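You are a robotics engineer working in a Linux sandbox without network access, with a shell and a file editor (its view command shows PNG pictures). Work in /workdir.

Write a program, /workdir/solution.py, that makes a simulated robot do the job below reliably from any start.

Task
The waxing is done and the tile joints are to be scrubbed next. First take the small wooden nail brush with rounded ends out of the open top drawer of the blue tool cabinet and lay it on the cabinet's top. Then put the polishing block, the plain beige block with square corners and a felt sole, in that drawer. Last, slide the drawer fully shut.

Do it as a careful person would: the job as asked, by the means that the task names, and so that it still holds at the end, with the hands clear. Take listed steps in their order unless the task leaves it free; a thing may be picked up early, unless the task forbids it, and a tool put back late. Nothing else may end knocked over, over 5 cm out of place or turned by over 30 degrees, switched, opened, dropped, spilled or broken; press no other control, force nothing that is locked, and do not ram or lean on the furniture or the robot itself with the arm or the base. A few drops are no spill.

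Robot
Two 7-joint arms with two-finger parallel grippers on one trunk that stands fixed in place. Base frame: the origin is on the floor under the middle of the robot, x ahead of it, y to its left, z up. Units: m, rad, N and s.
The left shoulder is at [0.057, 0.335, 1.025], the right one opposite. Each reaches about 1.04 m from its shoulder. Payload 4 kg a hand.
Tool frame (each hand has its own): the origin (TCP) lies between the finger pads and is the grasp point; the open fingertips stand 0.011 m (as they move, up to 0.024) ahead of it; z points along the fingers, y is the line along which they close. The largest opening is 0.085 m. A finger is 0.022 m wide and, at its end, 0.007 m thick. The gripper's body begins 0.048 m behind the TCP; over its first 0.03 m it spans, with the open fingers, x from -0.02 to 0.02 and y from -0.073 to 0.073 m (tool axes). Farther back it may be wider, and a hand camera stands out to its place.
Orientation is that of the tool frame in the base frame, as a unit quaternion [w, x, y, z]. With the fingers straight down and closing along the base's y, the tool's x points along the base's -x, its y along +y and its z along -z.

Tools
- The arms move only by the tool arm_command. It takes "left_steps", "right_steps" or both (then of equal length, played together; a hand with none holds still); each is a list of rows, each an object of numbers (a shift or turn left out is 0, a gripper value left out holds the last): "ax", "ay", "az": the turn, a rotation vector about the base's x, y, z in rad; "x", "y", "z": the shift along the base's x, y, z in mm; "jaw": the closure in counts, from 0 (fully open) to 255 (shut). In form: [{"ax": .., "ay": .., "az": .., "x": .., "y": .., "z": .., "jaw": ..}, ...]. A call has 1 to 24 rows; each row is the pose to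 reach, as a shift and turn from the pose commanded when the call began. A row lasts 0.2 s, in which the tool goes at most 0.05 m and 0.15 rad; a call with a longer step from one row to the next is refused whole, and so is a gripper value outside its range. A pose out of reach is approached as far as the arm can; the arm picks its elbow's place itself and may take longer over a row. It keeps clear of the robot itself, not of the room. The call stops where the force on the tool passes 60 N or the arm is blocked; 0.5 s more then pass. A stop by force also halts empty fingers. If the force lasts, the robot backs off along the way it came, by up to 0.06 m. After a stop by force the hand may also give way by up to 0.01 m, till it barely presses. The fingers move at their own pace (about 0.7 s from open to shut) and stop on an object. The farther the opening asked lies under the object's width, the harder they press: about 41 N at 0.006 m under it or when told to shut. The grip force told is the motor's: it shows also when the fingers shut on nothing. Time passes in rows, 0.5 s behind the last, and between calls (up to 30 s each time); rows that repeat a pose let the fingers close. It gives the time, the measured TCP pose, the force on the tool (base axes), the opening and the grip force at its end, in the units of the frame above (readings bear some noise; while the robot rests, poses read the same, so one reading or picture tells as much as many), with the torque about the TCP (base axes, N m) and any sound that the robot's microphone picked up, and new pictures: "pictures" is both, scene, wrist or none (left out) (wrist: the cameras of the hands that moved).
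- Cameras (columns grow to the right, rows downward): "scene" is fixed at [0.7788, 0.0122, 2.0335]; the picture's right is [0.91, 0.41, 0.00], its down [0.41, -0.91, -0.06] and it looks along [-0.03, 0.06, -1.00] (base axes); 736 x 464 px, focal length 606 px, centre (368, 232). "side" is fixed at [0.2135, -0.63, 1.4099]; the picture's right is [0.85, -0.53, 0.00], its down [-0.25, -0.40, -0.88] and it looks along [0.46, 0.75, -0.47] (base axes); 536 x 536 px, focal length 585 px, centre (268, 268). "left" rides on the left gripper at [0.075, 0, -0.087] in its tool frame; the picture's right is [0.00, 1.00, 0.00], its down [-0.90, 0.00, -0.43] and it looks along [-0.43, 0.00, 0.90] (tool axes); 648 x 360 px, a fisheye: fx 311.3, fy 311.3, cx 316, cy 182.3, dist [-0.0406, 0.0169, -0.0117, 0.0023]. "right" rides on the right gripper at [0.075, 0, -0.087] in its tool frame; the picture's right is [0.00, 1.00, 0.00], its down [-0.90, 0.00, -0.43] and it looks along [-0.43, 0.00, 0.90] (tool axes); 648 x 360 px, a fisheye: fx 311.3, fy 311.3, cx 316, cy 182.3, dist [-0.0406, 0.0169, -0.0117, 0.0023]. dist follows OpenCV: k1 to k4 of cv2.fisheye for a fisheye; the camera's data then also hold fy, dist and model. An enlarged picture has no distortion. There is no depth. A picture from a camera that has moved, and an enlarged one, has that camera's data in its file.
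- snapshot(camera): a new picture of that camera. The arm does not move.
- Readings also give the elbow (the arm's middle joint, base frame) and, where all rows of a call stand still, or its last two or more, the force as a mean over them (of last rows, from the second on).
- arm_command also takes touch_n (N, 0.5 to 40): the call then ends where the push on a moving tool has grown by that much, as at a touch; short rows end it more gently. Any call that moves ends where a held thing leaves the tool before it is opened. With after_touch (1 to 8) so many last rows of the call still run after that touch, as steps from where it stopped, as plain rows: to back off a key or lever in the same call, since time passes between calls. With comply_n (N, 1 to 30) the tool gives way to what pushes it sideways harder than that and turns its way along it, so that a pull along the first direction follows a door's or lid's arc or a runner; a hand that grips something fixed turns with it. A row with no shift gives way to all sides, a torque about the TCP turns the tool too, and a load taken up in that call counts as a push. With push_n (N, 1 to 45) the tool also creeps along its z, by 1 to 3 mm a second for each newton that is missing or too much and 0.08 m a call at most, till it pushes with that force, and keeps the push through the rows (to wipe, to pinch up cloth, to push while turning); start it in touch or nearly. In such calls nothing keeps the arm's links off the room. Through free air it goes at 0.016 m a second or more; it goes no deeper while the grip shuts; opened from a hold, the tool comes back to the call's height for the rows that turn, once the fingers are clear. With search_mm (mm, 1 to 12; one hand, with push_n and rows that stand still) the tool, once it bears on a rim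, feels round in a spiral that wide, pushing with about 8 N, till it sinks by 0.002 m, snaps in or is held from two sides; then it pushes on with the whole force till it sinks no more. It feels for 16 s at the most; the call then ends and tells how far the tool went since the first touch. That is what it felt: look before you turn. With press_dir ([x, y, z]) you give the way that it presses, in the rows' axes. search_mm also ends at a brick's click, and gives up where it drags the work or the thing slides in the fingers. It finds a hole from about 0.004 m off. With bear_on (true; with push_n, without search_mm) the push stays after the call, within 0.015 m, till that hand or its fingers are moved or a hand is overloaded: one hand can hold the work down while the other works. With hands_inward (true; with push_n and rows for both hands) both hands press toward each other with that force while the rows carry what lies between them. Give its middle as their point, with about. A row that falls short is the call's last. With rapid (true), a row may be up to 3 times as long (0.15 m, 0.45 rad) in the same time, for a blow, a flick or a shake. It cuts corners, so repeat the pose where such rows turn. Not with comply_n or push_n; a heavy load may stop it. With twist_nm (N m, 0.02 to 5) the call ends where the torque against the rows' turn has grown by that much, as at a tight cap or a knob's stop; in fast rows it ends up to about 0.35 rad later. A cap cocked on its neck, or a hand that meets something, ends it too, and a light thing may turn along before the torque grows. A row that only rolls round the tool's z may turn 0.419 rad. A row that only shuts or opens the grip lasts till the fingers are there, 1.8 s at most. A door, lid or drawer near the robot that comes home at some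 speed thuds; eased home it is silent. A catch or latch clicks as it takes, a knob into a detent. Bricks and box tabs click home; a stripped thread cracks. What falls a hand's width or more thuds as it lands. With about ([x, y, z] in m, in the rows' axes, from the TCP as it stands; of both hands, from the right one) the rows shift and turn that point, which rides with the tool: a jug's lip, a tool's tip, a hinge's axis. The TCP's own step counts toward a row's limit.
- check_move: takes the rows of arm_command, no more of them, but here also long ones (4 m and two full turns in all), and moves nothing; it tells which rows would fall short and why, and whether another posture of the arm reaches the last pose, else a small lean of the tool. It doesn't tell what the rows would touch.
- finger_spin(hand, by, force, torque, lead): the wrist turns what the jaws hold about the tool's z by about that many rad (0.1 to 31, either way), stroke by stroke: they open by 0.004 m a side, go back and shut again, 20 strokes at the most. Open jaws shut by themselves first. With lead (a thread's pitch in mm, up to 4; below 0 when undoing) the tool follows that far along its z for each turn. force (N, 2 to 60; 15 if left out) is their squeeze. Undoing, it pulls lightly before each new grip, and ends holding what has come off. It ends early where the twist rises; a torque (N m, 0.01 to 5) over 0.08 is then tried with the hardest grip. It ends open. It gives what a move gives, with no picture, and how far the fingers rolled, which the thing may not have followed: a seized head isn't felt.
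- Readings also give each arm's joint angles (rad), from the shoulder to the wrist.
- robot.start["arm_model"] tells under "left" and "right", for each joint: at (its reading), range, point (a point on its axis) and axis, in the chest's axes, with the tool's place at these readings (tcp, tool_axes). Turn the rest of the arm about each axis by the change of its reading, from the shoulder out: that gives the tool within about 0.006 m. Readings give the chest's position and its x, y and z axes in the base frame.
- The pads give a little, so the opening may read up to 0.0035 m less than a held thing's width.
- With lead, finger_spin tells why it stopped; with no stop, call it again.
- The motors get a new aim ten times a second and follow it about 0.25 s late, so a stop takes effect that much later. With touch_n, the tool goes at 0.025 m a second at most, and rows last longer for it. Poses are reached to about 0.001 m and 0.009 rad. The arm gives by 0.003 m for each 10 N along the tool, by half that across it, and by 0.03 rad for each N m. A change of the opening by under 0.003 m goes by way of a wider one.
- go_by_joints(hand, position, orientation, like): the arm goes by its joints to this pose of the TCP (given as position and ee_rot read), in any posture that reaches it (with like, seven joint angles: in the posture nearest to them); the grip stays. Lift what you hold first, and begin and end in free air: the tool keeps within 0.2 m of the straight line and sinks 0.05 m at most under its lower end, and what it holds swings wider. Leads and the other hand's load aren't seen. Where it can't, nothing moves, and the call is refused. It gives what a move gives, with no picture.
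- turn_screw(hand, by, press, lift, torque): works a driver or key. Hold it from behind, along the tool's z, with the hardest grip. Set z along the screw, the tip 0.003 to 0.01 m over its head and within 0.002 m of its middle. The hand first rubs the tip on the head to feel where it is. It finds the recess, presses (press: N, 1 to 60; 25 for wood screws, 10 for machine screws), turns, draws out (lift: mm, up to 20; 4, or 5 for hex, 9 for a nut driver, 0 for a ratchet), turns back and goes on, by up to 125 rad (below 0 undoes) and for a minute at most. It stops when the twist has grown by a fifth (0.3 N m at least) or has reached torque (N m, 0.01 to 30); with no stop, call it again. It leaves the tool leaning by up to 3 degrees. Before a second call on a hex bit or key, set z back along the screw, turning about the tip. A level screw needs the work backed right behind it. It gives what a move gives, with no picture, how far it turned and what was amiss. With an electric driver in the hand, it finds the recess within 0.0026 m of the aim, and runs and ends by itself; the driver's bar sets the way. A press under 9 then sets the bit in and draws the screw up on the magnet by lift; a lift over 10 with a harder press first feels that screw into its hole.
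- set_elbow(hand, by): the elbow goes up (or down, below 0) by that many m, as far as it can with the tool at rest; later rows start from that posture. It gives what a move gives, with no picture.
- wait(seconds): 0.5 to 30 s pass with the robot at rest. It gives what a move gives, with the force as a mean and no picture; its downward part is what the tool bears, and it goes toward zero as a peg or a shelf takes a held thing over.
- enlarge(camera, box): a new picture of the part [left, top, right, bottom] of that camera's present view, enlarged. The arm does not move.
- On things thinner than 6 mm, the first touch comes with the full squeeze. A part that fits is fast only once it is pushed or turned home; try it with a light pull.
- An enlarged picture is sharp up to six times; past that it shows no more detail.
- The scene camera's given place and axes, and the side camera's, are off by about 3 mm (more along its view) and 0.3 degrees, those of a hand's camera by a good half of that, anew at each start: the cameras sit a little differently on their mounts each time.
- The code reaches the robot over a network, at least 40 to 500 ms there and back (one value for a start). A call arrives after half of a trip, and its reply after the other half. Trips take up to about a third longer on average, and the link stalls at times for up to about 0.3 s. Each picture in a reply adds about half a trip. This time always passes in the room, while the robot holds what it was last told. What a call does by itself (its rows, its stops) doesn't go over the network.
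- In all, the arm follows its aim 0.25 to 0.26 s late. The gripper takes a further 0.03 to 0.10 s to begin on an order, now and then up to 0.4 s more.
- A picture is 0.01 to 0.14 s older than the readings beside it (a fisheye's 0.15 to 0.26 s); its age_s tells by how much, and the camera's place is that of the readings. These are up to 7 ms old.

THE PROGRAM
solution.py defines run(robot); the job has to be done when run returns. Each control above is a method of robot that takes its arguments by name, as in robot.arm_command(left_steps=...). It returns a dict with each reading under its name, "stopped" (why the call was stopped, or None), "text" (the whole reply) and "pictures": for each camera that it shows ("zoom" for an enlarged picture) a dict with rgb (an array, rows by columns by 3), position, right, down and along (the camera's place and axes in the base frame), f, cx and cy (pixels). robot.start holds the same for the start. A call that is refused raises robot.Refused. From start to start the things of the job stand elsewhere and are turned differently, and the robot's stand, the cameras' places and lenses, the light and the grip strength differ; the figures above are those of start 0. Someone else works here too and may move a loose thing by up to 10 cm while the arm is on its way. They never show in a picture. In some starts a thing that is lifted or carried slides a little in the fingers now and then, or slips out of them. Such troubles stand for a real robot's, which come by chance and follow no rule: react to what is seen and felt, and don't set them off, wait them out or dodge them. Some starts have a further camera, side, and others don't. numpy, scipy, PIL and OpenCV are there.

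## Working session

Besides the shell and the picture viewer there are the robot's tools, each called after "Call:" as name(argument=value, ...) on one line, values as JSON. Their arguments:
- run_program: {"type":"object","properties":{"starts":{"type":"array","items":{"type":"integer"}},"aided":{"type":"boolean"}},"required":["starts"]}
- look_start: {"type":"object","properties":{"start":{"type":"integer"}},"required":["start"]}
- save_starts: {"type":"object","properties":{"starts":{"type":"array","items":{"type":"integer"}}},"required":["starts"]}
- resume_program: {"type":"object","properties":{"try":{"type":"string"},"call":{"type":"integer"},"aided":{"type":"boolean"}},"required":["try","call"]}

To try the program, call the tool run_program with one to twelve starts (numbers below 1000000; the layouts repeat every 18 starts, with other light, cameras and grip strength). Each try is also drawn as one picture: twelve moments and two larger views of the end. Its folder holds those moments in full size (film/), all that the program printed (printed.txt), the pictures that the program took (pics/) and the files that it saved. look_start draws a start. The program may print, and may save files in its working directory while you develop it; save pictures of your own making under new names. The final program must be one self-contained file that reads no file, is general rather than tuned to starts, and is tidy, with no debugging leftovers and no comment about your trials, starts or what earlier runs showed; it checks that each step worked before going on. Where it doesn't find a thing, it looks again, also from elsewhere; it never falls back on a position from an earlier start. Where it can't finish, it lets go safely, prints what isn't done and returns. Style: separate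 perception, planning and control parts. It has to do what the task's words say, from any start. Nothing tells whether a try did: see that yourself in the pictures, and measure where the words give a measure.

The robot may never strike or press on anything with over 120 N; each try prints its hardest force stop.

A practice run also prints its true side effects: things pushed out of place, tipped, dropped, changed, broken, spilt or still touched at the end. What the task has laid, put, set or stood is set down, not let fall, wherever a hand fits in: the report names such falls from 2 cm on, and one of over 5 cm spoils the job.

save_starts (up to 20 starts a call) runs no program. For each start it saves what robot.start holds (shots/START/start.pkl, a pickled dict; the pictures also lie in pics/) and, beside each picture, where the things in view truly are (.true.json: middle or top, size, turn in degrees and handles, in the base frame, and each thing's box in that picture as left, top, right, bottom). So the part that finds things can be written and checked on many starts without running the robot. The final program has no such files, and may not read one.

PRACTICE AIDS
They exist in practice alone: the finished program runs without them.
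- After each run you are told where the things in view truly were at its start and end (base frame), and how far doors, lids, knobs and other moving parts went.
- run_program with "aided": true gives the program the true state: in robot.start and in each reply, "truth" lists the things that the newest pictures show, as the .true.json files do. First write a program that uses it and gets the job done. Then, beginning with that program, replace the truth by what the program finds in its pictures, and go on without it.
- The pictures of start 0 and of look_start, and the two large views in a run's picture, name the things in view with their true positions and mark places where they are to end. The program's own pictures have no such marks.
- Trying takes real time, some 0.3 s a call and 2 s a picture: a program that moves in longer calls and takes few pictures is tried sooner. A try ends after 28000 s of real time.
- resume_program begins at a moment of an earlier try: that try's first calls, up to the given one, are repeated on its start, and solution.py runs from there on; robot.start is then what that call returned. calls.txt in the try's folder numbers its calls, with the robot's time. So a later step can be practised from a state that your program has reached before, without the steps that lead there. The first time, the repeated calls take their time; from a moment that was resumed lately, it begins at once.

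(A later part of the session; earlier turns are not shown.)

```bash
cd /workdir; cat dev/parts/1_shapes.py dev/parts/2_body.py
```

```text
"""Take the nail brush out of the tool cabinet's top drawer and lay it on the cabinet,
put the polishing block into that drawer, and slide the drawer shut.

The parts, in order: shapes, the robot's body, perception, planning, control, the job.
Units are m, rad and N; places are in the base frame unless they are called u and v.
"""
import itertools
from dataclasses import dataclass, field, replace

import cv2
import numpy as np
from scipy.spatial.transform import Rotation

# ======================================================================================
# Shapes
# ======================================================================================

# The cabinet in its own frame: the origin is in the middle of its top, u points the way
# the drawer shuts, v to the left. The drawer's u values hold when it is shut.
MAT_Z, RIM_Z = 0.960, 0.972
MAT_U, MAT_V = 0.221, 0.331
BODY_U, BODY_V = 0.230, 0.340
LINTEL_Z = 0.935
FLOOR_Z, WALL_Z, PANEL_Z = 0.852, 0.917, 0.933
INSIDE_U, INSIDE_V = -0.211, 0.300
PANEL_U, PANEL_V = (-0.230, -0.214), 0.316
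PULL_U, PULL_V, PULL_Z = -0.264, 0.290, (0.910, 0.931)
FULLY_OUT = 0.375


def unit(angle):
    """The level unit vector, or vectors, at an angle about z."""
    return np.stack([np.cos(angle), np.sin(angle), np.zeros_like(angle)], -1)


def wrap(angle, period=2 * np.pi):
    return (angle + period / 2) % period - period / 2


def turned(points, angle):
    """Points (..., 3) turned about z."""
    c, s = np.cos(angle), np.sin(angle)
    x, y, z = np.moveaxis(np.asarray(points, float), -1, 0)
    return np.stack(np.broadcast_arrays(c * x - s * y, s * x + c * y, z), -1)


def lattice(*ranges):
    """All combinations of the given values, one in a row."""
    return np.stack(np.meshgrid(*ranges, indexing="ij"), -1).reshape(-1, len(ranges))


def outline_distance(x, y, half, radius):
    """Signed distance from a rectangle with rounded corners."""
    dx, dy = np.abs(x) - half[0] + radius, np.abs(y) - half[1] + radius
    return np.hypot(np.maximum(dx, 0), np.maximum(dy, 0)) + np.minimum(np.maximum(dx, dy), 0) - radius


@dataclass(frozen=True)
class Box:
    """An upright box. radius rounds its upright edges and bevel its level ones; margin is extra room to leave."""
    name: str
    x: float
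    y: float
    yaw: float
    half: tuple
    z: tuple
    radius: float = 0.0
    margin: float = 0.0
    bevel: float = 0.0

    def local(self, points):
        c, s = np.cos(self.yaw).item(), np.sin(self.yaw).item()
        dx, dy = points[..., 0] - float(self.x), points[..., 1] - float(self.y)
        return c * dx + s * dy, c * dy - s * dx, points[..., 2]

    def level_distance(self, points):
        return outline_distance(*self.local(points)[:2], self.half, self.radius)

    def distance(self, points):
        side = self.level_distance(points) + self.bevel
        up = np.maximum(self.z[0] - points[..., 2], points[..., 2] - self.z[1]) + self.bevel
        return np.hypot(np.maximum(side, 0), np.maximum(up, 0)) + np.minimum(np.maximum(side, up), 0) - self.bevel

    def hides(self, points, eye):
        """Whether the box stands between each point and the eye."""
        enter, leave = 0.0, 1.0
        spans = ((-self.half[0], self.half[0]), (-self.half[1], self.half[1]), self.z)
        for a, b, (low, high) in zip(self.local(points), self.local(eye), spans):
            step = np.where(np.abs(b - a) < 1e-9, 1e-9, b - a)
            first, second = (low - a) / step, (high - a) / step
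            enter = np.maximum(enter, np.minimum(first, second))
            leave = np.minimum(leave, np.maximum(first, second))
        return enter < leave


@dataclass(frozen=True)
class Cabinet:
    """Where the cabinet stands and how far its top drawer is out."""
    x: float
    y: float
    yaw: float
    out: float

    def to_base(self, uvz):
        return turned(uvz, self.yaw) + [self.x, self.y, 0]

    def to_local(self, points):
        return turned(np.asarray(points, float) - [self.x, self.y, 0], -self.yaw)

    def box(self, name, u, v, z, margin=0.0):
        x, y, _ = self.to_base([np.mean(u), np.mean(v), 0])
        return Box(name, x, y, self.yaw, (float(np.ptp(u)) / 2, float(np.ptp(v)) / 2), z, 0.0, margin)

    def body(self):
        across, along, rim = (-BODY_V, BODY_V), (-BODY_U, BODY_U), (LINTEL_Z, RIM_Z)
        return [self.box("mat", (-MAT_U, MAT_U), (-MAT_V, MAT_V), (LINTEL_Z, MAT_Z)),
                self.box("rim", (-BODY_U, -MAT_U), across, rim),
                self.box("rim", (MAT_U, BODY_U), across, rim),
                self.box("rim", along, (-BODY_V, -MAT_V), (0.0, RIM_Z)),
                self.box("rim", along, (MAT_V, BODY_V), (0.0, RIM_Z))]

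    def drawer(self):
        front, sides = INSIDE_U - self.out, (INSIDE_U - self.out, -BODY_U + 0.1)
        return [self.box("floor", (front, MAT_U), (-PANEL_V, PANEL_V), (0.8, FLOOR_Z)),
                self.box("wall", sides, (-PANEL_V, -INSIDE_V), (0.8, WALL_Z)),
                self.box("wall", sides, (INSIDE_V, PANEL_V), (0.8, WALL_Z)),
                self.box("panel", (PANEL_U[0] - self.out, front), (-PANEL_V, PANEL_V), (0.8, PANEL_Z)),
                self.box("pull", (PULL_U - self.out, PANEL_U[0] - self.out), (-PULL_V, PULL_V), PULL_Z)]

    def neighbours(self):
        """The rack, the wall and the work table, which the cabinet stands between."""
        return [self.box("rack", (-0.235, 0.24), (-1.5, -0.435), (0.0, 2.0), 0.015),
                self.box("room wall", (0.25, 1.0), (-2.0, 2.0), (0.0, 3.0), 0.015),
                self.box("table", (-1.9, -0.53), (0.33, 1.1), (0.0, 0.93), 0.01),
                self.box("table things", (-1.9, -0.62), (0.48, 1.1), (0.0, 1.12), 0.01)]


@dataclass(frozen=True)
class Build:
    """A rounded wooden body on a sole of bristles or felt, and the colour cues that these two show."""
    name: str
    size: tuple
    sole_height: float
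    sole_inset: float
    radius: float
    bevel: float
    cues: tuple

    def parts(self):
        """The corners of the body and of the sole when the thing stands upright."""
        half, low, high = np.array(self.size[:2]) / 2, self.sole_height, self.size[2]
        body = []
        for z, inset in ((low, self.bevel), (low + self.bevel, 0), (high - self.bevel, 0), (high, self.bevel)):
            for angle in np.radians([0, 30, 60, 90]):
                x, y = half - self.radius + (self.radius - inset) * unit(angle)[:2]
                body += [(a * x, b * y, z) for a in (-1, 1) for b in (-1, 1)]
        return np.array(body), lattice((-1, 1), (-1, 1), (0, 1)) * [*(half - self.sole_inset), low]


def skin(corners):
    """Points spread over the box round some corners, and for each its share of the area as a normal vector."""
    middle, half = (corners.max(0) + corners.min(0)) / 2, np.ptp(corners, axis=0) / 2
    shares = np.linspace(-0.75, 0.75, 4)
    faces = [np.roll(lattice((-1, 1), shares, shares), axis, 1) for axis in range(3)]
    return middle + np.vstack(faces) * half, np.trunc(np.vstack(faces)) * half.prod() / half / 4


class Rest:
    """One way in which the brush or the block can lie: turned from upright, with its footprint's middle as origin."""

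    def __init__(self, build, turn=Rotation.identity()):
        self.build, self.name, self.turn = build, build.name, turn
        self.up = turn.apply([0, 0, 1])
        self.upright = self.up[2] > 0.9
        self.size = tuple((np.abs(turn.as_matrix().round()) @ build.size).tolist())
        self.radius = build.radius if abs(self.up[2]) > 0.9 else build.bevel
        parts = build.parts()
        corners = turn.apply(np.vstack(parts))
        origin = [*(corners.min(0) + corners.max(0))[:2] / 2, corners[:, 2].min()]
        self.body, self.sole = (turn.apply(part) - origin for part in parts)
        self.skins = [(turn.apply(points[outer]) - origin, turn.apply(areas[outer]))
                      for (points, areas), side in zip(map(skin, parts), (1, -1))
                      for outer in [side * areas[:, 2] >= 0]]

    @property
    def tips_needed(self):
        """How many quarter turns end over end it needs: the brush may lie any way, the block belongs on its sole."""
        return 0 if self.upright or self.name == BRUSH else 1 if self.size[2] == self.build.size[0] else 2

    def rotated(self, axis, degrees):
        return Rest(self.build, Rotation.from_euler(axis, degrees, degrees=True) * self.turn)


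def rests(build, *turns):
    return [Rest(build), *(Rest(build).rotated(*turn) for turn in turns)]


BRUSH, BLOCK = "nail brush", "polishing block"
RESTS = {BRUSH: rests(Build(BRUSH, (0.095, 0.036, 0.034), 0.015, 0.004, 0.012, 0.005, ("brown", "bristles")),
                      ("x", 90), ("x", 77), ("x", 180)),
         BLOCK: rests(Build(BLOCK, (0.080, 0.050, 0.032), 0.008, 0.0, 0.003, 0.003, ("beige", "felt")),
                      ("x", 90), ("x", 180), ("y", 90))}


@dataclass(frozen=True)
class Thing:
    """The brush or the block where it lies; z is the height of what it lies on.

    quality tells from 0 to 1 how well it fits the pictures, extent how much of them it accounts for.
    """
    rest: Rest
    x: float
    y: float
    z: float
    yaw: float
    quality: float = 1.0
    extent: float = 0.0

    @property
    def name(self):
        return self.rest.name

    @property
    def foot(self):
        return np.array([self.x, self.y, self.z])

    @property
    def tipped(self):
        return self.rest.tips_needed > 0

    def box(self):
        length, width, height = self.rest.size
        return Box(self.name, self.x, self.y, self.yaw, (length / 2, width / 2),
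                   (self.z, self.z + height), self.rest.radius)


@dataclass(frozen=True)
class Clutter:
    """Something else that stands on the top.

    It shows by a cue over a footprint at some heights, and takes the room of its parts, each
    (offset along it, half size, heights, radius, bevel). One with hulls is then set on their
    outline, from so many tries round a rough place that may be off by the blur.
    """
    name: str
    cue: str
    levels: tuple
    seen_half: tuple
    seen_radius: float
    parts: tuple
    margin: float = 0.0
    hulls: tuple = ()
    edge_cue: str = ""
    tries: int = 1
    blur: float = 0.0

    def boxes(self, place):
        x, y, yaw = place
        return [Box(self.name, x + offset * np.cos(yaw), y + offset * np.sin(yaw), yaw, half,
                    (MAT_Z + low, MAT_Z + high), radius, self.margin, bevel)
                for offset, half, (low, high), radius, bevel in self.parts]


def oval(half_x, half_y, z):
    return unit(np.linspace(0, 2 * np.pi, 24, endpoint=False)) * [half_x, half_y, 0] + [0, 0, z]


CLUTTER = {item.name: item for item in (
    Clutter("tin", "yellow", (0.027,), (0.052, 0.052), 0.052, ((0, (0.056, 0.056), (0, 0.030), 0.056, 0),)),
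    Clutter("hand brush", "red", (0.062,), (0.140, 0.016), 0.004,
            ((0.062, (0.081, 0.019), (0, 0.062), 0.004, 0.003), (-0.025, (0.035, 0.013), (0.045, 0.067), 0.008, 0.009),
             (-0.072, (0.033, 0.013), (0.051, 0.073), 0.008, 0.009),
             (-0.114, (0.029, 0.013), (0.056, 0.078), 0.010, 0.009)), 0.002,
            (lattice((-0.018, 0.140), (-0.017, 0.017), (0.043, 0.058)),
             np.vstack([lattice([-0.137], (-0.009, 0.009), (0.064, 0.074)), lattice([0], (-0.009, 0.009), (0.05, 0.064))])),
            "red", 2, 0.008),
    Clutter("card", "white", (0.0,), (0.063, 0.038), 0.004, ((0, (0.064, 0.039), (0, 0.001), 0.004, 0),)),
    Clutter("ink pad", "blue", (0.012,), (0.047, 0.029), 0.004, ((0, (0.056, 0.110), (0, 0.017), 0.004, 0),)),
    Clutter("bottle", "bottle", (0.005, 0.015), (0.05, 0.03), 0.03,
            ((0, (0.058, 0.034), (0, 0.2), 0.034, 0), (0, (0.07, 0.03), (0.16, 0.275), 0.03, 0)), 0.008,
            (np.vstack([oval(0.056, 0.031, 0.004), oval(0.056, 0.031, 0.11), oval(0.014, 0.014, 0.205)]),),
            "light", 8, 0.04),
    Clutter("stamp", "wood", (0.02, 0.03), (0.030, 0.015), 0.004, ((0, (0.034, 0.020), (0, 0.080), 0.004, 0),),
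            0.002))}


@dataclass
class Scene:
    """What is known of the cabinet, and by name of the things and the clutter on it and in it.

    odd marks the cells of the cabinet's grid where something unknown may stand on the top.
    """
    cabinet: Cabinet
    clutter: dict = field(default_factory=dict)
    things: dict = field(default_factory=dict)
    odd: np.ndarray = np.False_

    def loose(self, without=None):
        return ([box for name, place in self.clutter.items() for box in CLUTTER[name].boxes(place)]
                + [thing.box() for thing in self.things.values() if thing.name != without])

    def boxes(self, without=None):
        return self.cabinet.body() + self.cabinet.drawer() + self.cabinet.neighbours() + self.loose(without)

    def blinds(self, thing):
        """What may stand between a camera and a thing."""
        if thing.z < LINTEL_Z:
            return self.cabinet.body() + self.cabinet.drawer()[1:]
        return [box for box in self.loose(thing.name) if box.z[1] > MAT_Z + 0.02]

    def with_drawer(self, out):
        """The scene after the drawer has been slid to be this far out, with what lies in it."""
        dx, dy, _ = (self.cabinet.out - out) * unit(self.cabinet.yaw)
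        things = {name: replace(thing, x=thing.x + dx, y=thing.y + dy) if thing.z < LINTEL_Z else thing
                  for name, thing in self.things.items()}
        return replace(self, cabinet=replace(self.cabinet, out=out), clutter=dict(self.clutter), things=things)


# ======================================================================================
# The robot's body
# ======================================================================================

HANDS = ("left", "right")
OPEN = 0.085
WRIST_TO_TCP = 0.3095
ARM_REACH = 0.727
CAMERA_AT = np.array([0.075, 0.0, -0.087])
TRUNK = [Box("stand", 0.0, 0.0, 0.0, (0.15, 0.43), (0.0, 0.90)),
         Box("mast", -0.02, 0.0, 0.0, (0.04, 0.04), (0.0, 2.0), 0.04, 0.01)]


def tool_axes(poses):
    """Rotation matrices of poses (x, y, z, yaw, tilt, roll).

    Without tilt and roll the fingers point down and the hand camera is on the side that
    yaw points to. Tilt swings the fingers toward that side, roll leans them to its left.
    """
    poses = np.asarray(poses, float)
    angles = poses[..., [3, 5, 4]].reshape(-1, 3) * [1, 1, -1]
    axes = Rotation.from_euler("ZXY", angles).as_matrix() * [1, -1, -1]
    return axes.reshape(poses.shape[:-1] + (3, 3))


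def pose_of(position, axes):
    yaw, roll, tilt = Rotation.from_matrix(axes * [1, -1, -1]).as_euler("ZXY")
    return np.array([*position, yaw, -tilt, roll])


def fingertip(opening):
    """How far the fingertips stand ahead of the TCP."""
    return np.sqrt(0.057 ** 2 - (np.asarray(opening) / 2 - 0.0052) ** 2) - 0.0322


def hand_balls(opening):
    """Balls (x, y, z, radius) in the tool frame that fill the fingers, the hand and its fittings."""
    half, tip = opening / 2, float(fingertip(opening))
    swing = 0.8 * (1 - opening / OPEN) - 0.12
    knuckle = np.array([0.0306 + 0.0317 * np.cos(swing), -0.0836 + 0.0317 * np.sin(swing)])
    outer, inner = np.array([half + 0.0257, tip - 0.051]), np.array([half + 0.009, tip - 0.043])
    balls = []
    for side, face in itertools.product((-1, 1), repeat=2):
        balls += [(0.0075 * face, side * (half + 0.0035), tip - 0.0035, 0.0037),
                  (0.006 * face, side * (half + 0.005), tip - 0.013, 0.005),
                  (0.005 * face, side * (half + 0.0068), tip - 0.026, 0.0068),
                  (0.0125 * face, side * inner[0], inner[1], 0.0075)]
        for y, z in np.linspace(outer, knuckle, 4):
            balls.append((0.0105 * face, side * y, z, 0.009))
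    for side in (-1, 1):
        balls += [(0, side * 0.018, -0.068, 0.021), (0, side * 0.035, -0.082, 0.018)]
        balls += [(-0.047, side * 0.009, z, 0.014) for z in (-0.089, -0.109)]
    balls += [(0, 0, z, 0.041) for z in (-0.112, -0.14, -0.17)]
    balls += [(0.08, 0, -0.09, 0.025), (0.05, 0, -0.11, 0.012)]
    balls += [(x, y, -0.152, 0.018) for x in (0.052, 0.078) for y in (-0.032, 0, 0.032)]
    return np.array(balls)


def placed(balls, position, axes):
    """The centres of balls that ride on the tool, for tool frames (..., 3) and (..., 3, 3)."""
    return position[..., None, :] + balls[..., :3] @ np.swapaxes(axes, -1, -2)


class Arm:
    """The kinematics of one arm, for many postures at once."""

    # Balls along the links: from joint, to joint, how many, radius.
    LINKS = ((1, 3, 8, 0.056), (3, 5, 8, 0.050), (5, 6, 4, 0.045))

    def __init__(self, model, chest, chest_axes):
        to_base = np.array(chest_axes, float)
        self.at = np.array(model["at"])
        self.limits = np.array(model["range"])
        self.points = np.array(model["point"]) @ to_base + chest
        self.axes = np.array(model["axis"]) @ to_base
        self.axes /= np.linalg.norm(self.axes, axis=1, keepdims=True)
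        self.tcp = np.array(model["tcp"]) @ to_base + chest
        self.tool = (np.array(model["tool_axes"]) @ to_base).T
        self.cross = np.cross(np.eye(3), self.axes[:, None, :])
        self.shoulder = self.points[1]
        self.radii = np.concatenate([[radius] * count for _, _, count, radius in self.LINKS])
        self.signs = np.sign(self.forward(np.zeros((1, 7)))[3][0, :, 2])

    def forward(self, joints):
        """TCP, tool axes, and each joint's point and axis, for postures (n, 7)."""
        turn, shift = np.tile(np.eye(3), (len(joints), 1, 1)), np.zeros((len(joints), 3))
        points, axes = [], []
        for k, angle in enumerate((joints - self.at).T):
            points.append(turn @ self.points[k] + shift)
            axes.append(turn @ self.axes[k])
            sin, cos = np.sin(angle)[:, None, None], np.cos(angle)[:, None, None]
            turn = turn @ (np.eye(3) + sin * self.cross[k] + (1 - cos) * (self.cross[k] @ self.cross[k]))
            shift = points[-1] - turn @ self.points[k]
        return turn @ self.tcp + shift, turn @ self.tool, np.stack(points, 1), np.stack(axes, 1)

    def link_balls(self, points):
        """The centres of the balls along the links, from the joints' points."""
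        parts = [np.linspace(points[..., a, :], points[..., b, :], count, axis=-2) for a, b, count, _ in self.LINKS]
        return np.concatenate(parts, -2)

    def balls(self, joints, opening):
        """Balls (x, y, z, radius) that fill the whole arm in one posture."""
        tcp, axes, points, _ = self.forward(np.array([joints], float))
        hand = hand_balls(opening)
        centres = np.vstack([self.link_balls(points)[0], placed(hand, tcp[0], axes[0])])
        return np.column_stack([centres, np.concatenate([self.radii, hand[:, 3]])])

    def hull(self, joints):
        """A few large balls that hold the whole arm in one posture."""
        tcp, axes, points, _ = self.forward(np.array([joints], float))
        hand = np.array([(0, 0, -0.035, 0.08), (0.02, 0, -0.125, 0.095)])
        links = np.column_stack([self.link_balls(points)[0], self.radii])[1::2]
        return np.vstack([links, np.column_stack([placed(hand, tcp[0], axes[0]), hand[:, 3]])])

    def follow(self, joints, position, axes, steps):
        """Bring the tool to its aim by the least joint motion, as the arm does. Gives joints and miss."""
        for step in range(steps + 1):
            tcp, now, points, hinges = self.forward(joints)
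            turn = Rotation.from_matrix(axes @ np.swapaxes(now, 1, 2)).as_rotvec()
            error = np.hstack([position - tcp, 0.3 * turn])
            if step == steps:
                return joints, np.linalg.norm(error, axis=1)
            jacobian = np.concatenate([np.cross(hinges, tcp[:, None] - points), 0.3 * hinges], 2)
            normal = np.swapaxes(jacobian, 1, 2) @ jacobian + 2e-5 * np.eye(6)
            change = (jacobian @ np.linalg.solve(normal, error[..., None]))[..., 0]
            joints = joints + change / np.maximum(1, np.abs(change).max(1, keepdims=True) / 0.5)

    def solve(self, position, axes, swivel):
        """Postures that reach tool frames with the elbow swung out of the upright by swivel."""
        upper, fore = np.linalg.norm(self.points[[3, 5]] - self.points[[1, 3]], axis=1)
        span = position - WRIST_TO_TCP * axes[:, :, 2] - self.shoulder
        length = np.linalg.norm(span, axis=1, keepdims=True)
        ahead = span / length
        along = np.minimum((upper ** 2 - fore ** 2 + length ** 2) / (2 * length), upper - 1e-3)
        left = np.cross([0, 0, 1], ahead)
        left /= np.linalg.norm(left, axis=1, keepdims=True) + 1e-9
        outward = np.cos(swivel)[:, None] * np.cross(ahead, left) + np.sin(swivel)[:, None] * left
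        elbow = along * ahead + np.sqrt(upper ** 2 - along ** 2) * outward
        joints = np.zeros((len(position), 7))
        frame = Rotation.identity(len(position))
        for k, link in enumerate((elbow, span - elbow, axes[:, :, 2])):
            x, y, z = frame.inv().apply(link).T
            heading, bend = np.arctan2(y, x), np.arctan2(np.hypot(x, y), z)
            if k != 1:
                back = (np.abs(heading) > 2.3) & (bend < 0.9)
                heading, bend = np.where(back, wrap(heading + np.pi), heading), np.where(back, -bend, bend)
            joints[:, 2 * k], joints[:, 2 * k + 1] = self.signs[2 * k] * heading, bend
            frame = frame * Rotation.from_euler("ZY", np.column_stack([heading, bend]))
        x, y, _ = frame.inv().apply(-axes[:, :, 0]).T
        joints[:, 6] = self.signs[6] * np.arctan2(y, x)
        return self.follow(joints, position, axes, 4)

    def slack(self, joints):
        """How far postures are from the nearest joint limit or from the stretched arm."""
        room = np.minimum(joints - self.limits[:, 0], self.limits[:, 1] - joints)
        return np.minimum(room.min(-1), joints[..., 3] - 0.2)

    def bearing(self, points):
        """The direction, about z, in which points lie from the shoulder."""
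        return np.arctan2(points[..., 1] - self.shoulder[1], points[..., 0] - self.shoulder[0])

    def stretch(self, poses):
        """The distance from the shoulder to where the wrist has to be."""
        wrist = poses[..., :3] - WRIST_TO_TCP * tool_axes(poses)[..., 2]
        return np.linalg.norm(wrist - self.shoulder, axis=-1)
```

```bash
cd /workdir; cat dev/parts/3_perception.py
```

```text
# ======================================================================================
# Perception
# ======================================================================================

SURE, PLAIN = 0.55, 0.8
CELL = 0.003
GRID_U, GRID_V = np.arange(-0.60, 0.24, CELL), np.arange(-0.345, 0.347, CELL)
MAT_SPOTS = lattice(np.linspace(-0.2, 0.2, 30), np.linspace(-0.28, 0.28, 40), [MAT_Z])


def ramp(values, low, high):
    return np.clip((values - low) / (high - low), 0, 1)


class View:
    """A picture with its camera, the pixels that the robot covers, and colour cues from 0 to 1."""

    def __init__(self, picture, robot_balls=()):
        self.eye = np.array(picture["position"], float)
        self.axes = np.array([picture["right"], picture["down"], picture["along"]], float)
        self.focal = np.array([picture["f"], picture.get("fy", picture["f"])], float)
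        self.centre = np.array([picture["cx"], picture["cy"]], float) - 0.5
        self.fisheye = picture.get("model") == "fisheye"
        self.dist = np.array(picture.get("dist", ()), float).ravel()
        self.rgb = cv2.GaussianBlur(np.asarray(picture["rgb"], np.float32), (0, 0), 0.7)
        self.clear = self._uncovered(np.reshape(robot_balls, (-1, 4)))
        self.cues, self.tint = {}, np.ones(3)
        self.balance()

    def project(self, points):
        """Pixels of points; what lies behind the camera lands far outside the picture."""
        local = (points - self.eye) @ self.axes.T
        depth = np.maximum(local[..., 2:], 1e-4)
        flat = local[..., :2] / depth
        if self.fisheye:
            radius = np.linalg.norm(flat, axis=-1, keepdims=True) + 1e-12
            angle = np.arctan(radius)
            flat = flat / radius * angle * np.polyval([*self.dist[::-1], 1], angle ** 2)
        elif self.dist.any():
            k1, k2, _, _, k3 = np.pad(self.dist, (0, 5))[:5]
            flat = flat * np.polyval([k3, k2, k1, 1], np.minimum((flat ** 2).sum(-1, keepdims=True), 1.5))
        return np.where(local[..., 2:] > 1e-4, np.clip(flat * self.focal + self.centre, -1e4, 1e4), -1e4)

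    def _uncovered(self, balls):
        clear = np.ones(self.rgb.shape[:2], np.uint8)
        if self.fisheye:
            rows, columns = np.indices(clear.shape)
            clear[np.hypot(columns - self.centre[0], rows - self.centre[1]) > 0.99 * self.focal[0]] = 0
        ring = unit(np.linspace(0, 2 * np.pi, 16, endpoint=False))[:, :2]
        for *middle, radius in balls:
            sight = middle - self.eye
            distance = np.linalg.norm(sight)
            if distance < 1.5 * radius or sight @ self.axes[2] < max(radius, 0.35 * distance):
                continue
            across = np.linalg.svd(sight[None])[2][1:]
            outline = self.project(middle + (1.15 * radius + 0.002 + 0.012 * distance) * ring @ across)
            cv2.fillConvexPoly(clear, cv2.convexHull(outline.astype(np.int32)), 0)
        return clear.astype(np.float32)

    @staticmethod
    def sample(image, pixels):
        pixels = pixels.astype(np.float32)
        return cv2.remap(image, pixels[..., 0], pixels[..., 1], cv2.INTER_LINEAR)

    def sees(self, points, blinds=()):
        """Which of the points (n, m, 3) are in view, past the robot and the given boxes."""
        seen = self.sample(self.clear, self.project(points)) > 0.99
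        for box in blinds:
            seen &= ~box.hides(points, self.eye)
        return seen

    def colours(self, points):
        return np.maximum(self.sample(self.rgb, self.project(points)), 5)

    def tint_beside(self, other, scene):
        """This camera's tint, from that of another view and the spots of the mat that both show, and their number."""
        spots = scene.cabinet.to_base(MAT_SPOTS)[None]
        shared = self.sees(spots, scene.loose()) & other.sees(spots, scene.loose())
        if shared.sum() < 40:
            return 0, other.tint
        ratios = (self.colours(spots) / other.colours(spots))[shared]
        return shared.sum(), other.tint * np.median(ratios / ratios[:, 1:2], 0)

    def balance(self, cabinet=None, tint=None):
        """Work out the cues, measured against the dark mats if the cabinet is known, which also tell the tint."""
        grey = np.full(3, max(5, 0.5 * np.median(self.rgb)))
        if cabinet is not None:
            floor = lattice(np.linspace(INSIDE_U - cabinet.out + 0.03, -0.2, 10), MAT_SPOTS[:40, 1], [FLOOR_Z])
            spots = cabinet.to_base(np.vstack([MAT_SPOTS, floor]))[None]
            colours = self.colours(spots)[self.sees(spots)]
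            if len(colours) > 20:
                ranked = colours[np.argsort(colours.sum(1))]
                grey = ranked[len(ranked) // 5:3 * len(ranked) // 5].mean(0)
        self.tint = grey / grey[1] if tint is None else tint
        red, green, blue = np.moveaxis((self.rgb / (grey[1] * self.tint) + 0.2).astype(np.float32), -1, 0)
        light, reddish, yellowish = np.log(green / 1.2), np.log(red / green), np.log(green / blue)
        glaring = self.rgb[..., 0] > 245
        warm = yellowish + np.where(glaring, np.maximum(reddish, 0.7 * yellowish), reddish)
        lit = ramp(light, 0.25, 0.6)
        orange = ramp(reddish, 0.3, 0.45) * ramp(yellowish, 0.3, 0.5)
        tinted = ramp(warm, 0.11, 0.21) * ramp(light, -0.3, 0.15)
        brown = tinted * ramp(warm, 0.18, 0.33)
        rough = cv2.GaussianBlur(np.abs(light - cv2.GaussianBlur(light, (0, 0), 2)), (0, 0), 1.5)
        self.cues = {
            "brown": brown,
            "beige": tinted * ramp(-warm, -0.6, -0.45),
            "felt": ramp(light, 0.3, 0.7) * ramp(-np.abs(warm), -0.21, -0.11),
            "bristles": np.maximum(ramp(rough, 0.02, 0.07), 0.8 * brown),
            "pale edge": np.clip(0.8 * light + np.clip(warm, 0, 0.3), -0.1, 1.2),
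            "blue": ramp(-warm, 0.15, 0.45),
            "blue edge": np.clip((blue - red) / 1.2, -0.2, 1),
            "dark": ramp(-light, -0.75, -0.45) * ramp(-np.abs(warm), -0.35, -0.2),
            "wood": lit * ramp(warm, 0.12, 0.24) * ramp(-reddish, -0.5, -0.38),
            "wood edge": np.clip((red - blue) / 1.2 + 0.25 * (green - 1.2), -0.2, 1.6) / 1.2,
            "yellow": ramp(light, 0.6, 0.9) * ramp(yellowish - reddish, 0.18, 0.3),
            "red": ramp(reddish - yellowish, 0.3, 0.5) * ramp(reddish, 0.3, 0.5),
            "white": ramp(light, 0.7, 1.0) * ramp(-np.abs(warm), -0.25, -0.15),
            "bottle": np.maximum(ramp(light, 0.5, 0.8) * ramp(-np.abs(warm), -0.3, -0.2), orange),
            "bright": np.clip(0.25 * (red - 1.2), 0, 1.2),
            "light": light}

    def shift(self, believed, height, actual):
        """Move the camera so that a cabinet that it sees at one place, too high by height, lies at the other."""
        self.eye = actual.to_base(believed.to_local(self.eye)) - [0, 0, height]
        self.axes = turned(self.axes, actual.yaw - believed.yaw)


# ---- fitting outlines to edges ---------------------------------------------------------

def find_edges(view, cue, pixels, normals, reach):
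    """For each pixel, how far along its normal the cue falls off, and by how much."""
    steps = np.arange(-np.ceil(reach.max()) - 3, np.ceil(reach.max()) + 3.1, 0.5)
    line = pixels[:, None] + steps[:, None] * normals[:, None]
    profile, clear = view.sample(view.cues[cue], line), view.sample(view.clear, line) > 0.99
    drop = (profile[:, :-6] - profile[:, 6:]) * (clear[:, :-6] & clear[:, 6:])
    steps = steps[3:-3]
    nearness = np.exp(-0.7 * (steps / reach[:, None]) ** 2) * (np.abs(steps) <= reach[:, None])
    best = np.argmax(drop * nearness, 1)
    strength = drop[np.arange(len(best)), best]
    peak = np.maximum(drop - 0.5 * strength[:, None], 0) * (np.abs(steps - steps[best, None]) <= 2.5)
    return (peak * steps).sum(1) / (peak.sum(1) + 1e-9), strength


def fit_outline(outline, values, spread, views, cue, reaches, blinds=()):
    """Adjust a model's values till its outline lies on the cue's edges in all views.

    outline(values, view) gives points (n, 2, 3) in the model's frame, each on an edge and
    a little farther along it with the cue on the right, and a function that places them
    for any values. spread is how far each value is trusted. Gives the values, the share of
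    the visible outline that lies on an edge, and the share of the outline that is visible.
    """
    first, values, spread = np.array(values, float), np.array(values, float), np.array(spread, float)
    matched = visible = 0.0
    for reach in reaches:
        rows, misses, weights, hits, shares = [], [], [], [], [0.0]
        for view in views:
            pairs, place = outline(values, view)
            seen = view.sees(place(values, pairs), blinds).all(1)
            shares.append(seen.mean())
            if seen.sum() < 4:
                continue
            pairs = pairs[seen]
            points = place(values, pairs)
            pixels = view.project(points)
            along = pixels[:, 1] - pixels[:, 0]
            normals = along[:, ::-1] * [1, -1] / (np.linalg.norm(along, axis=1, keepdims=True) + 1e-9)
            grain = np.linalg.norm(points[:, 0] - view.eye, axis=1) / view.focal[0]
            offsets, strength = find_edges(view, cue, pixels[:, 0], normals, np.maximum(reach / grain, 1.5))
            moved = [view.project(place(values + step, pairs[:, 0])) - pixels[:, 0] for step in np.diag(0.01 * spread)]
            rows.append(100 * np.einsum("kni,ni->nk", moved, normals) * grain[:, None])
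            misses.append(offsets * grain)
            weights.append(ramp(strength, 0.08, 0.35))
            hits.append((strength > 0.12) & (np.abs(offsets * grain) < 0.0015 + 0.7 * grain))
        if not rows:
            return values, 0.0, 0.0
        rows, misses, weights = np.vstack(rows), np.concatenate(misses), np.concatenate(weights)
        matched, visible, step = np.concatenate(hits).mean(), max(shares), np.zeros(len(values))
        for _ in range(4):
            trust = weights / (1 + ((misses - rows @ step) / (0.35 * reach)) ** 2) / 0.004 ** 2
            step = np.linalg.solve((rows.T * trust) @ rows + np.eye(len(values)),
                                   (rows.T * trust) @ misses + (first - values) / spread)
        values = values + step * spread
    return values, matched, visible


def edge_pairs(start, end, spacing):
    """Points along a straight edge, each with a second one a little farther along it."""
    start, end = np.array(start, float), np.array(end, float)
    count = max(1, round(np.linalg.norm(end - start) / spacing))
    shares = (np.arange(count)[:, None] + [0.5, 0.6]) / count
    return start + shares[..., None] * (end - start)


def by_place(values, points):
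    return turned(points, values[2]) + [values[0], values[1], values[3]]


# ---- the cabinet -----------------------------------------------------------------------

def guess_cabinets(view):
    """The rough place of a dark rectangle of the cabinet's size with a blue rim, facing either way."""
    cell = 0.008
    xs, ys = np.arange(-0.6, 1.7, cell), np.arange(-1.5, 1.5, cell)
    ground = lattice(xs, ys, [MAT_Z + 0.006]).reshape(len(xs), len(ys), 3)
    u, v = np.meshgrid(*[np.arange(-54, 55) * cell] * 2, indexing="ij")
    view.balance()
    pixels, seen = view.project(ground), view.sees(ground)
    blue = cv2.dilate(view.sample(view.cues["blue"], pixels) * seen, np.ones((2, 2)))
    dark = (2 * view.sample(view.cues["dark"], pixels) - 1) * seen
    found = []
    for yaw in np.radians(np.arange(0, 180, 2.5)):
        gap = outline_distance(u * np.cos(yaw) + v * np.sin(yaw), v * np.cos(yaw) - u * np.sin(yaw),
                               (BODY_U - 0.005, BODY_V - 0.005), 0.0)
        rim, band, inside = (mask.astype(np.float32) / mask.sum() for mask in (
            np.abs(gap) < 0.007, np.abs(gap + 0.03) < 0.012, gap < -0.02))
        score = cv2.filter2D(blue, -1, rim - band) + 0.4 * cv2.filter2D(dark, -1, inside)
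        i, j = np.unravel_index(score.argmax(), score.shape)
        found.append((score[i, j], xs[i], ys[j], yaw))
    _, x, y, yaw = max(found)
    return [Cabinet(x, y, wrap(yaw + flip), 0.0) for flip in (0, np.pi)]


def fit_cabinet(cabinet, views, height_spread=0.005):
    """The cabinet set on the edge between its rim and its mat.

    Also gives how much too high it seems, how well it fits and how much of the edge is seen.
    """
    def outline(values, view):
        eye = Cabinet(*values[:3], 0.0).to_local(view.eye)
        corners = np.array([(-MAT_U, -MAT_V), (MAT_U, -MAT_V), (MAT_U, MAT_V), (-MAT_U, MAT_V)])
        pairs = []
        for start, end in zip(corners, np.roll(corners, -1, 0)):
            middle = (start + end) / 2
            z = MAT_Z if eye[:2] @ middle < middle @ middle else RIM_Z
            pairs.append(edge_pairs([*start, z], [*end, z], 0.008)[2:-2])
        return np.vstack(pairs), by_place

    values, matched, visible = fit_outline(outline, [cabinet.x, cabinet.y, cabinet.yaw, 0.0],
                                           [0.02, 0.02, 0.05, height_spread], views, "blue edge",
                                           (0.02, 0.012, 0.006, 0.004, 0.003))
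    return Cabinet(*values[:3], cabinet.out), values[3], matched, visible


def measure_drawer(cabinet, views, least=0.0):
    """How far the drawer is out, by its bright pull beside its blue panel, and how plain that is."""
    outs = np.arange(least - 0.01, FULLY_OUT + 0.01, 0.001)
    scores, counts = np.zeros(len(outs)), np.zeros(len(outs))

    def strip(view, u):
        points = lattice(u - outs, np.linspace(-0.27, 0.27, 40), [PULL_Z[1]]).reshape(len(outs), -1, 3)
        points = cabinet.to_base(points)
        pixels = view.project(points)
        return (view.sample(view.cues["blue"], pixels), view.sample(view.cues["bright"], pixels),
                view.sees(points, cabinet.body()))

    for view, depth in itertools.product(views, (0.002, 0.005, 0.008)):
        blue, panel, seen = strip(view, PANEL_U[0] + depth)
        _, pull, also = strip(view, PANEL_U[0] - 2 * depth)
        scores += ((0.3 + 0.7 * blue) * ramp(pull - panel, 0.05, 0.4) * (seen & also)).sum(1)
        counts += (seen & also).sum(1)
    scores /= np.maximum(counts, 40)
    edge = edge_pairs([PANEL_U[0], 0.27, PULL_Z[1]], [PANEL_U[0], -0.27, PULL_Z[1]], 0.01)

    def outline(_, __):
        return edge, lambda values, points: cabinet.to_base(points - [values[0], 0, 0])

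    values, _, _ = fit_outline(outline, [outs[scores.argmax()]], [0.01], views, "bright", (0.008, 0.004),
                               cabinet.body())
    return max(0.0, values[0]), scores.max()


def drawer_darkness(cabinet, views):
    """The share of the open drawer's floor that looks dark."""
    plan = plan_view(cabinet, views, "dark", FLOOR_Z, cabinet.body() + cabinet.drawer()[1:])
    floor = plan[region(cabinet, FLOOR_Z, 0.01) & (plan != 0)]
    return (floor > 0).mean() if len(floor) > 100 else 0.0


def locate_cabinet(views, others=()):
    """The cabinet with its open drawer, or None. Other views only help with the drawer."""
    best, best_score = None, 0.2
    for view in views:
        for guess in guess_cabinets(view):
            for each in (*views, *others):
                each.balance(guess)
            cabinet, _, matched, visible = fit_cabinet(guess, [view])
            out, plain = measure_drawer(cabinet, [*views, *others], least=0.1)
            cabinet = replace(cabinet, out=out)
            score = matched * min(1, visible / 0.4) * min(1, plain / 0.3) * drawer_darkness(cabinet, [*views, *others])
            if score > best_score:
                best, best_score = cabinet, score
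    return best


# ---- things on the top and in the drawer -----------------------------------------------

def grid_cells(cabinet, z):
    """The middles of the cells of the cabinet's grid at one height, in the base frame."""
    return cabinet.to_base(lattice(GRID_U, GRID_V, [z]).reshape(len(GRID_U), -1, 3))


def plan_view(cabinet, views, cue, z, blinds=()):
    """A cue on the cabinet's grid at one height: 1 where it shows, -1 where not, 0 where unseen."""
    points = grid_cells(cabinet, z)
    total, count = np.zeros(points.shape[:2], np.float32), np.zeros(points.shape[:2], np.float32)
    for view in views:
        seen = view.sees(points, blinds)
        total += (2 * view.sample(view.cues[cue], view.project(points)) - 1) * seen
        count += seen
    return total / np.maximum(count, 1)


def region(cabinet, z, inset):
    """The grid cells over the mat, or over the drawer's floor, according to the height."""
    u, v = GRID_U[:, None], GRID_V[None]
    if z > LINTEL_Z:
        return (np.abs(u) < MAT_U - inset) & (np.abs(v) < MAT_V - inset)
    return (u > INSIDE_U - cabinet.out + inset) & (u < -0.1) & (np.abs(v) < INSIDE_V - inset)


def match_footprint(cabinet, plan, allowed, half, radius, count=1, fringe=0.5):
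    """The best places (score, x, y, yaw) for a footprint that is filled by a cue and has none round it."""
    cells = int((np.hypot(*half) + 0.012) / CELL) + 1
    u, v = np.meshgrid(*[np.arange(-cells, cells + 1) * CELL] * 2, indexing="ij")
    yaws = np.arange(0, np.pi, 0.004 / max(half)) if radius < max(half) else np.zeros(1)
    best, best_yaw = np.full(plan.shape, -9.0, np.float32), np.zeros(plan.shape)
    for yaw in yaws:
        gap = outline_distance(u * np.cos(yaw) + v * np.sin(yaw), v * np.cos(yaw) - u * np.sin(yaw), half, radius)
        inside, ring = gap < 0, (gap > 0.001) & (gap < 0.011)
        kernel = (inside / inside.sum() - fringe * ring / ring.sum()) / (1 + fringe)
        score = cv2.filter2D(plan, -1, kernel.astype(np.float32), borderType=cv2.BORDER_CONSTANT)
        best_yaw[score > best] = yaw
        best = np.maximum(best, score)
    best[~allowed] = -9
    found = []
    for _ in range(count):
        i, j = np.unravel_index(best.argmax(), best.shape)
        x, y, _ = cabinet.to_base([GRID_U[i], GRID_V[j], 0])
        found.append((best[i, j], x, y, cabinet.yaw + best_yaw[i, j]))
        best[np.hypot(GRID_U[:, None] - GRID_U[i], GRID_V[None] - GRID_V[j]) < 0.03] = -9
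    return found


def silhouette(corners, place):
    """The outline function, for fit_outline, of the hull of some corners."""
    def outline(values, view):
        pixels = view.project(place(values, corners)).astype(np.float32)
        hull = corners[cv2.convexHull(pixels, returnPoints=False).ravel()]
        hull = np.vstack([hull, hull[:1]])
        run = np.concatenate([[0], np.cumsum(np.linalg.norm(np.diff(hull, axis=0), axis=1))])
        at = (np.arange(90)[:, None] + [0.3, 0.6]) / 90 * run[-1]
        return np.stack([np.interp(at, run, hull[:, k]) for k in range(3)], -1), place
    return outline


def colour_match(thing, view, blinds):
    """The area of the thing that a view sees, and how much of that has the colour that it should have."""
    area = agreeing = 0.0
    sight = (view.eye - thing.foot) / np.linalg.norm(view.eye - thing.foot)
    for (points, normals), cue in zip(thing.rest.skins, thing.rest.build.cues):
        points = (thing.foot + turned(points, thing.yaw))[None]
        weights = np.maximum(turned(normals, thing.yaw) @ sight, 0) * view.sees(points, blinds)[0]
        weights *= np.where(normals[:, 2] > 0.5 * np.linalg.norm(normals, axis=1), 1.0, 0.4)
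        area += weights.sum()
        agreeing += weights @ view.sample(view.cues[cue], view.project(points))[0]
    return area, agreeing


def fit_in_view(thing, view, blinds, reaches):
    """The thing set on its outline in one view, or on that of its top face, as its sides may be in shade.

    Also gives the share of the outline that is visible, which the quality doesn't allow for yet.
    """
    rest, fits, cue = thing.rest, [], "pale edge" if thing.tipped else "wood edge"
    corners = np.vstack([rest.body, rest.sole]) if thing.tipped else rest.body
    for hull in (corners, corners[corners[:, 2] > corners[:, 2].max() - 0.007]):
        values, matched, visible = fit_outline(silhouette(hull, by_place), [thing.x, thing.y, thing.yaw, thing.z],
                                               [0.02, 0.02, 0.4, 0.0003], [view], cue, reaches, blinds)
        fit = replace(thing, x=values[0], y=values[1], yaw=values[2])
        area, agreeing = colour_match(fit, view, blinds)
        share = agreeing / (area + 1e-12)
        fits.append((matched * (0.5 + share), replace(fit, quality=matched * ramp(share, 0.3, 0.85),
                                                      extent=max(0.0, 2 * agreeing - area)), visible))
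        if matched * share > 0.88 or visible == 0:
            break
    return max(fits, key=lambda each: each[0])[1:]


def fit_thing(thing, views, blinds, reaches=(0.012, 0.009, 0.006, 0.004, 0.003, 0.002)):
    """The thing fitted in each view by itself, as cameras disagree a little, and then the mean of those fits."""
    corners = (thing.foot + turned(thing.rest.body, thing.yaw))[None]
    worths = []
    for view in views:
        sight = view.eye - thing.foot
        blur = 0.002 + 0.012 * (sight @ sight) / max(sight[2], 0.01) * (1 if view.fisheye else 0.15)
        worths.append((view.sees(corners, blinds).mean() ** 2 + 1e-6) / blur ** 2)
    fits, shares = [], []
    for k in np.argsort(worths)[::-1]:
        fit, visible = fit_in_view(fits[0] if fits else thing, views[k], blinds, reaches[1:] if fits else reaches)
        if fits and (np.linalg.norm(fit.foot - fits[0].foot) > 0.016 or abs(fit.yaw - fits[0].yaw) > 0.2):
            fit = replace(fits[0], quality=0.0, extent=0.0)
        fits.append(fit)
        shares.append((visible ** 2 + 1e-6, worths[k] * (fit.quality ** 2 + 1e-6), visible))
    trust, weights, visible = np.transpose(shares)
    x, y, yaw = np.average([(fit.x, fit.y, fit.yaw) for fit in fits], 0, weights)
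    quality = np.average([fit.quality for fit in fits], 0, trust) * min(1, visible.sum() / 0.55)
    return replace(thing, x=x, y=y, yaw=yaw, quality=quality, extent=sum(fit.extent for fit in fits))


def search_thing(rest, scene, views):
    """Fits of a thing that lies in the given way, anywhere in the drawer or on the top."""
    cabinet = scene.cabinet
    part, cue = (rest.sole, "felt") if rest.name == BLOCK and rest.up[2] < -0.9 else (rest.body, "wood")
    low, high = part.min(0), part.max(0)
    for z in (FLOOR_Z, MAT_Z):
        blinds = scene.blinds(Thing(rest, 0, 0, z, 0))
        plan = plan_view(cabinet, views, cue, z + high[2], [box for box in blinds if box.name not in RESTS])
        allowed = region(cabinet, z, 0.006) & ~covered(scene, z, 0.0 if cue == "felt" else 0.02)
        for score, x, y, yaw in match_footprint(cabinet, plan, allowed, (high - low)[:2] / 2, rest.radius, 3):
            for side in (yaw, yaw + np.pi)[:(score > 0.2) * (1 if abs(rest.up[2]) > 0.9 else 2)]:
                foot = [x, y, z] - turned((low + high) / 2 * [1, 1, 0], side)
                yield fit_thing(Thing(rest, *foot, side), views, blinds)


def covered(scene, z, height):
    """The grid cells at the level z on which clutter of more than that height stands."""
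    cells = grid_cells(scene.cabinet, z)
    boxes = [box for box in replace(scene, things={}).loose() if box.z[0] == z and box.z[1] > z + height]
    return np.any([box.level_distance(cells) < 0.004 for box in boxes] + [np.zeros(cells.shape[:2], bool)], 0)


def find_things(names, scene, views):
    """The best fits, by name, of those of the named things that are in view. No two claim the same place.

    A thing is looked for where it was, which needs less proof, then upright anywhere, then lying in any way.
    """
    found, fits = {}, []
    for thing in (scene.things[name] for name in names if name in scene.things):
        fit = fit_thing(thing, views, scene.blinds(thing))
        fits.append((1.15, 0.15 * (np.linalg.norm(fit.foot - thing.foot) < 0.006), fit))
    for upright, enough in ((None, 0.95), (True, 0.85), (False, SURE)):
        fits += [(1.1 if upright else 1.0, 0.0, fit) for name in names if name not in found
                 for rest in RESTS[name] if rest.upright == upright for fit in search_thing(rest, scene, views)]
        for _, credit, fit in sorted(fits, key=lambda each: -each[0] * each[2].quality * each[2].extent):
            if (fit.quality + credit > enough and fit.name not in found
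                    and all(other.box().distance(fit.foot + [0, 0, 0.01]) > 0.006 for other in found.values())):
                found[fit.name] = fit
    return found


def fit_clutter(item, place, views):
    """The item's place when set on its outline, from several rough places and turns."""
    outlines = [silhouette(corners, by_place) for corners in item.hulls]

    def outline(values, view):
        return np.vstack([each(values, view)[0] for each in outlines]), by_place

    fits, count = [], item.tries
    for turn, (dx, dy, _) in zip(np.arange(count) * 2 * np.pi / count, item.blur / 2 * unit(np.arange(count) * 2.4)):
        values, matched, _ = fit_outline(outline, [place[0] + dx, place[1] + dy, place[2] + turn, MAT_Z],
                                         [item.blur, item.blur, 15 * item.blur, 0.0003], views, item.edge_cue,
                                         np.geomspace(item.blur, 0.003, 6))
        fits.append((matched, tuple(values[:3])))
    return max(fits)[1]


def search_clutter(item, cabinet, views, plan, taken, least):
    """The place (x, y, yaw) on the top, clear of the taken boxes, that matches an item well enough, or None."""
    allowed, cells = region(cabinet, MAT_Z, 0.8 * item.seen_half[1]), grid_cells(cabinet, MAT_Z)
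    for box in taken:
        allowed &= box.level_distance(cells) > 0.01
    (score, *place), = match_footprint(cabinet, plan, allowed, item.seen_half, item.seen_radius)
    if score < least:
        return None
    place = fit_clutter(item, place, views) if item.hulls else tuple(place)
    return place if (np.abs(cabinet.to_local([*place[:2], 0])[:2]) < [MAT_U - 0.01, MAT_V - 0.01]).all() else None


def find_clutter(item, scene, views):
    """The place (x, y, yaw) of an item on the top, or None. What is hidden stays where it was seen."""
    cabinet, place = scene.cabinet, scene.clutter.get(item.name)
    taken = [box for box in scene.loose() if box.z[0] > LINTEL_Z and box.name not in (item.name, "ink pad")]
    blinds = [box for box in taken if box.z[1] > MAT_Z + max(item.levels)]
    plan = np.mean([plan_view(cabinet, views, item.cue, MAT_Z + level, blinds) for level in item.levels], 0)
    if place is None:
        return search_clutter(item, cabinet, views, plan, taken, 0.25)
    footprint = Box(item.name, *place, item.seen_half, (0, 0), item.seen_radius)
    there = plan[footprint.level_distance(grid_cells(cabinet, MAT_Z)) < 0]
    if there.mean() < (-0.15 if (there == 0).mean() > 0.15 else 0.3):
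        moved = search_clutter(item, cabinet, views, plan, taken, 0.45)
        if moved and np.hypot(moved[0] - place[0], moved[1] - place[1]) > max(0.012, item.blur):
            return moved
    return place


def update_scene(scene, names, views):
    """Bring the clutter and the named things up to date. Gives, by name, the things that were seen.

    What has a colour of its own comes first, so that it can't be taken for one of the wooden things.
    """
    def update_clutter(wooden):
        for item in CLUTTER.values():
            place = (item.cue == "wood") == wooden and find_clutter(item, scene, views)
            if place:
                scene.clutter[item.name] = place

    update_clutter(wooden=False)
    seen = find_things(names, scene, views)
    scene.things.update(seen)
    update_clutter(wooden=True)
    return seen


def unexplained(scene, views):
    """The grid cells of the top that no view shows as bare mat, although nothing is known to stand there."""
    cabinet, cells = scene.cabinet, grid_cells(scene.cabinet, MAT_Z)
    odd = region(cabinet, MAT_Z, 0.008) & np.all([plan_view(cabinet, [view], "dark", MAT_Z) <= 0 for view in views], 0)
    for box in scene.loose():
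        odd &= box.level_distance(cells) > 0.012
    return cv2.morphologyEx(odd.astype(np.uint8), cv2.MORPH_OPEN, np.ones((5, 5))) > 0
```

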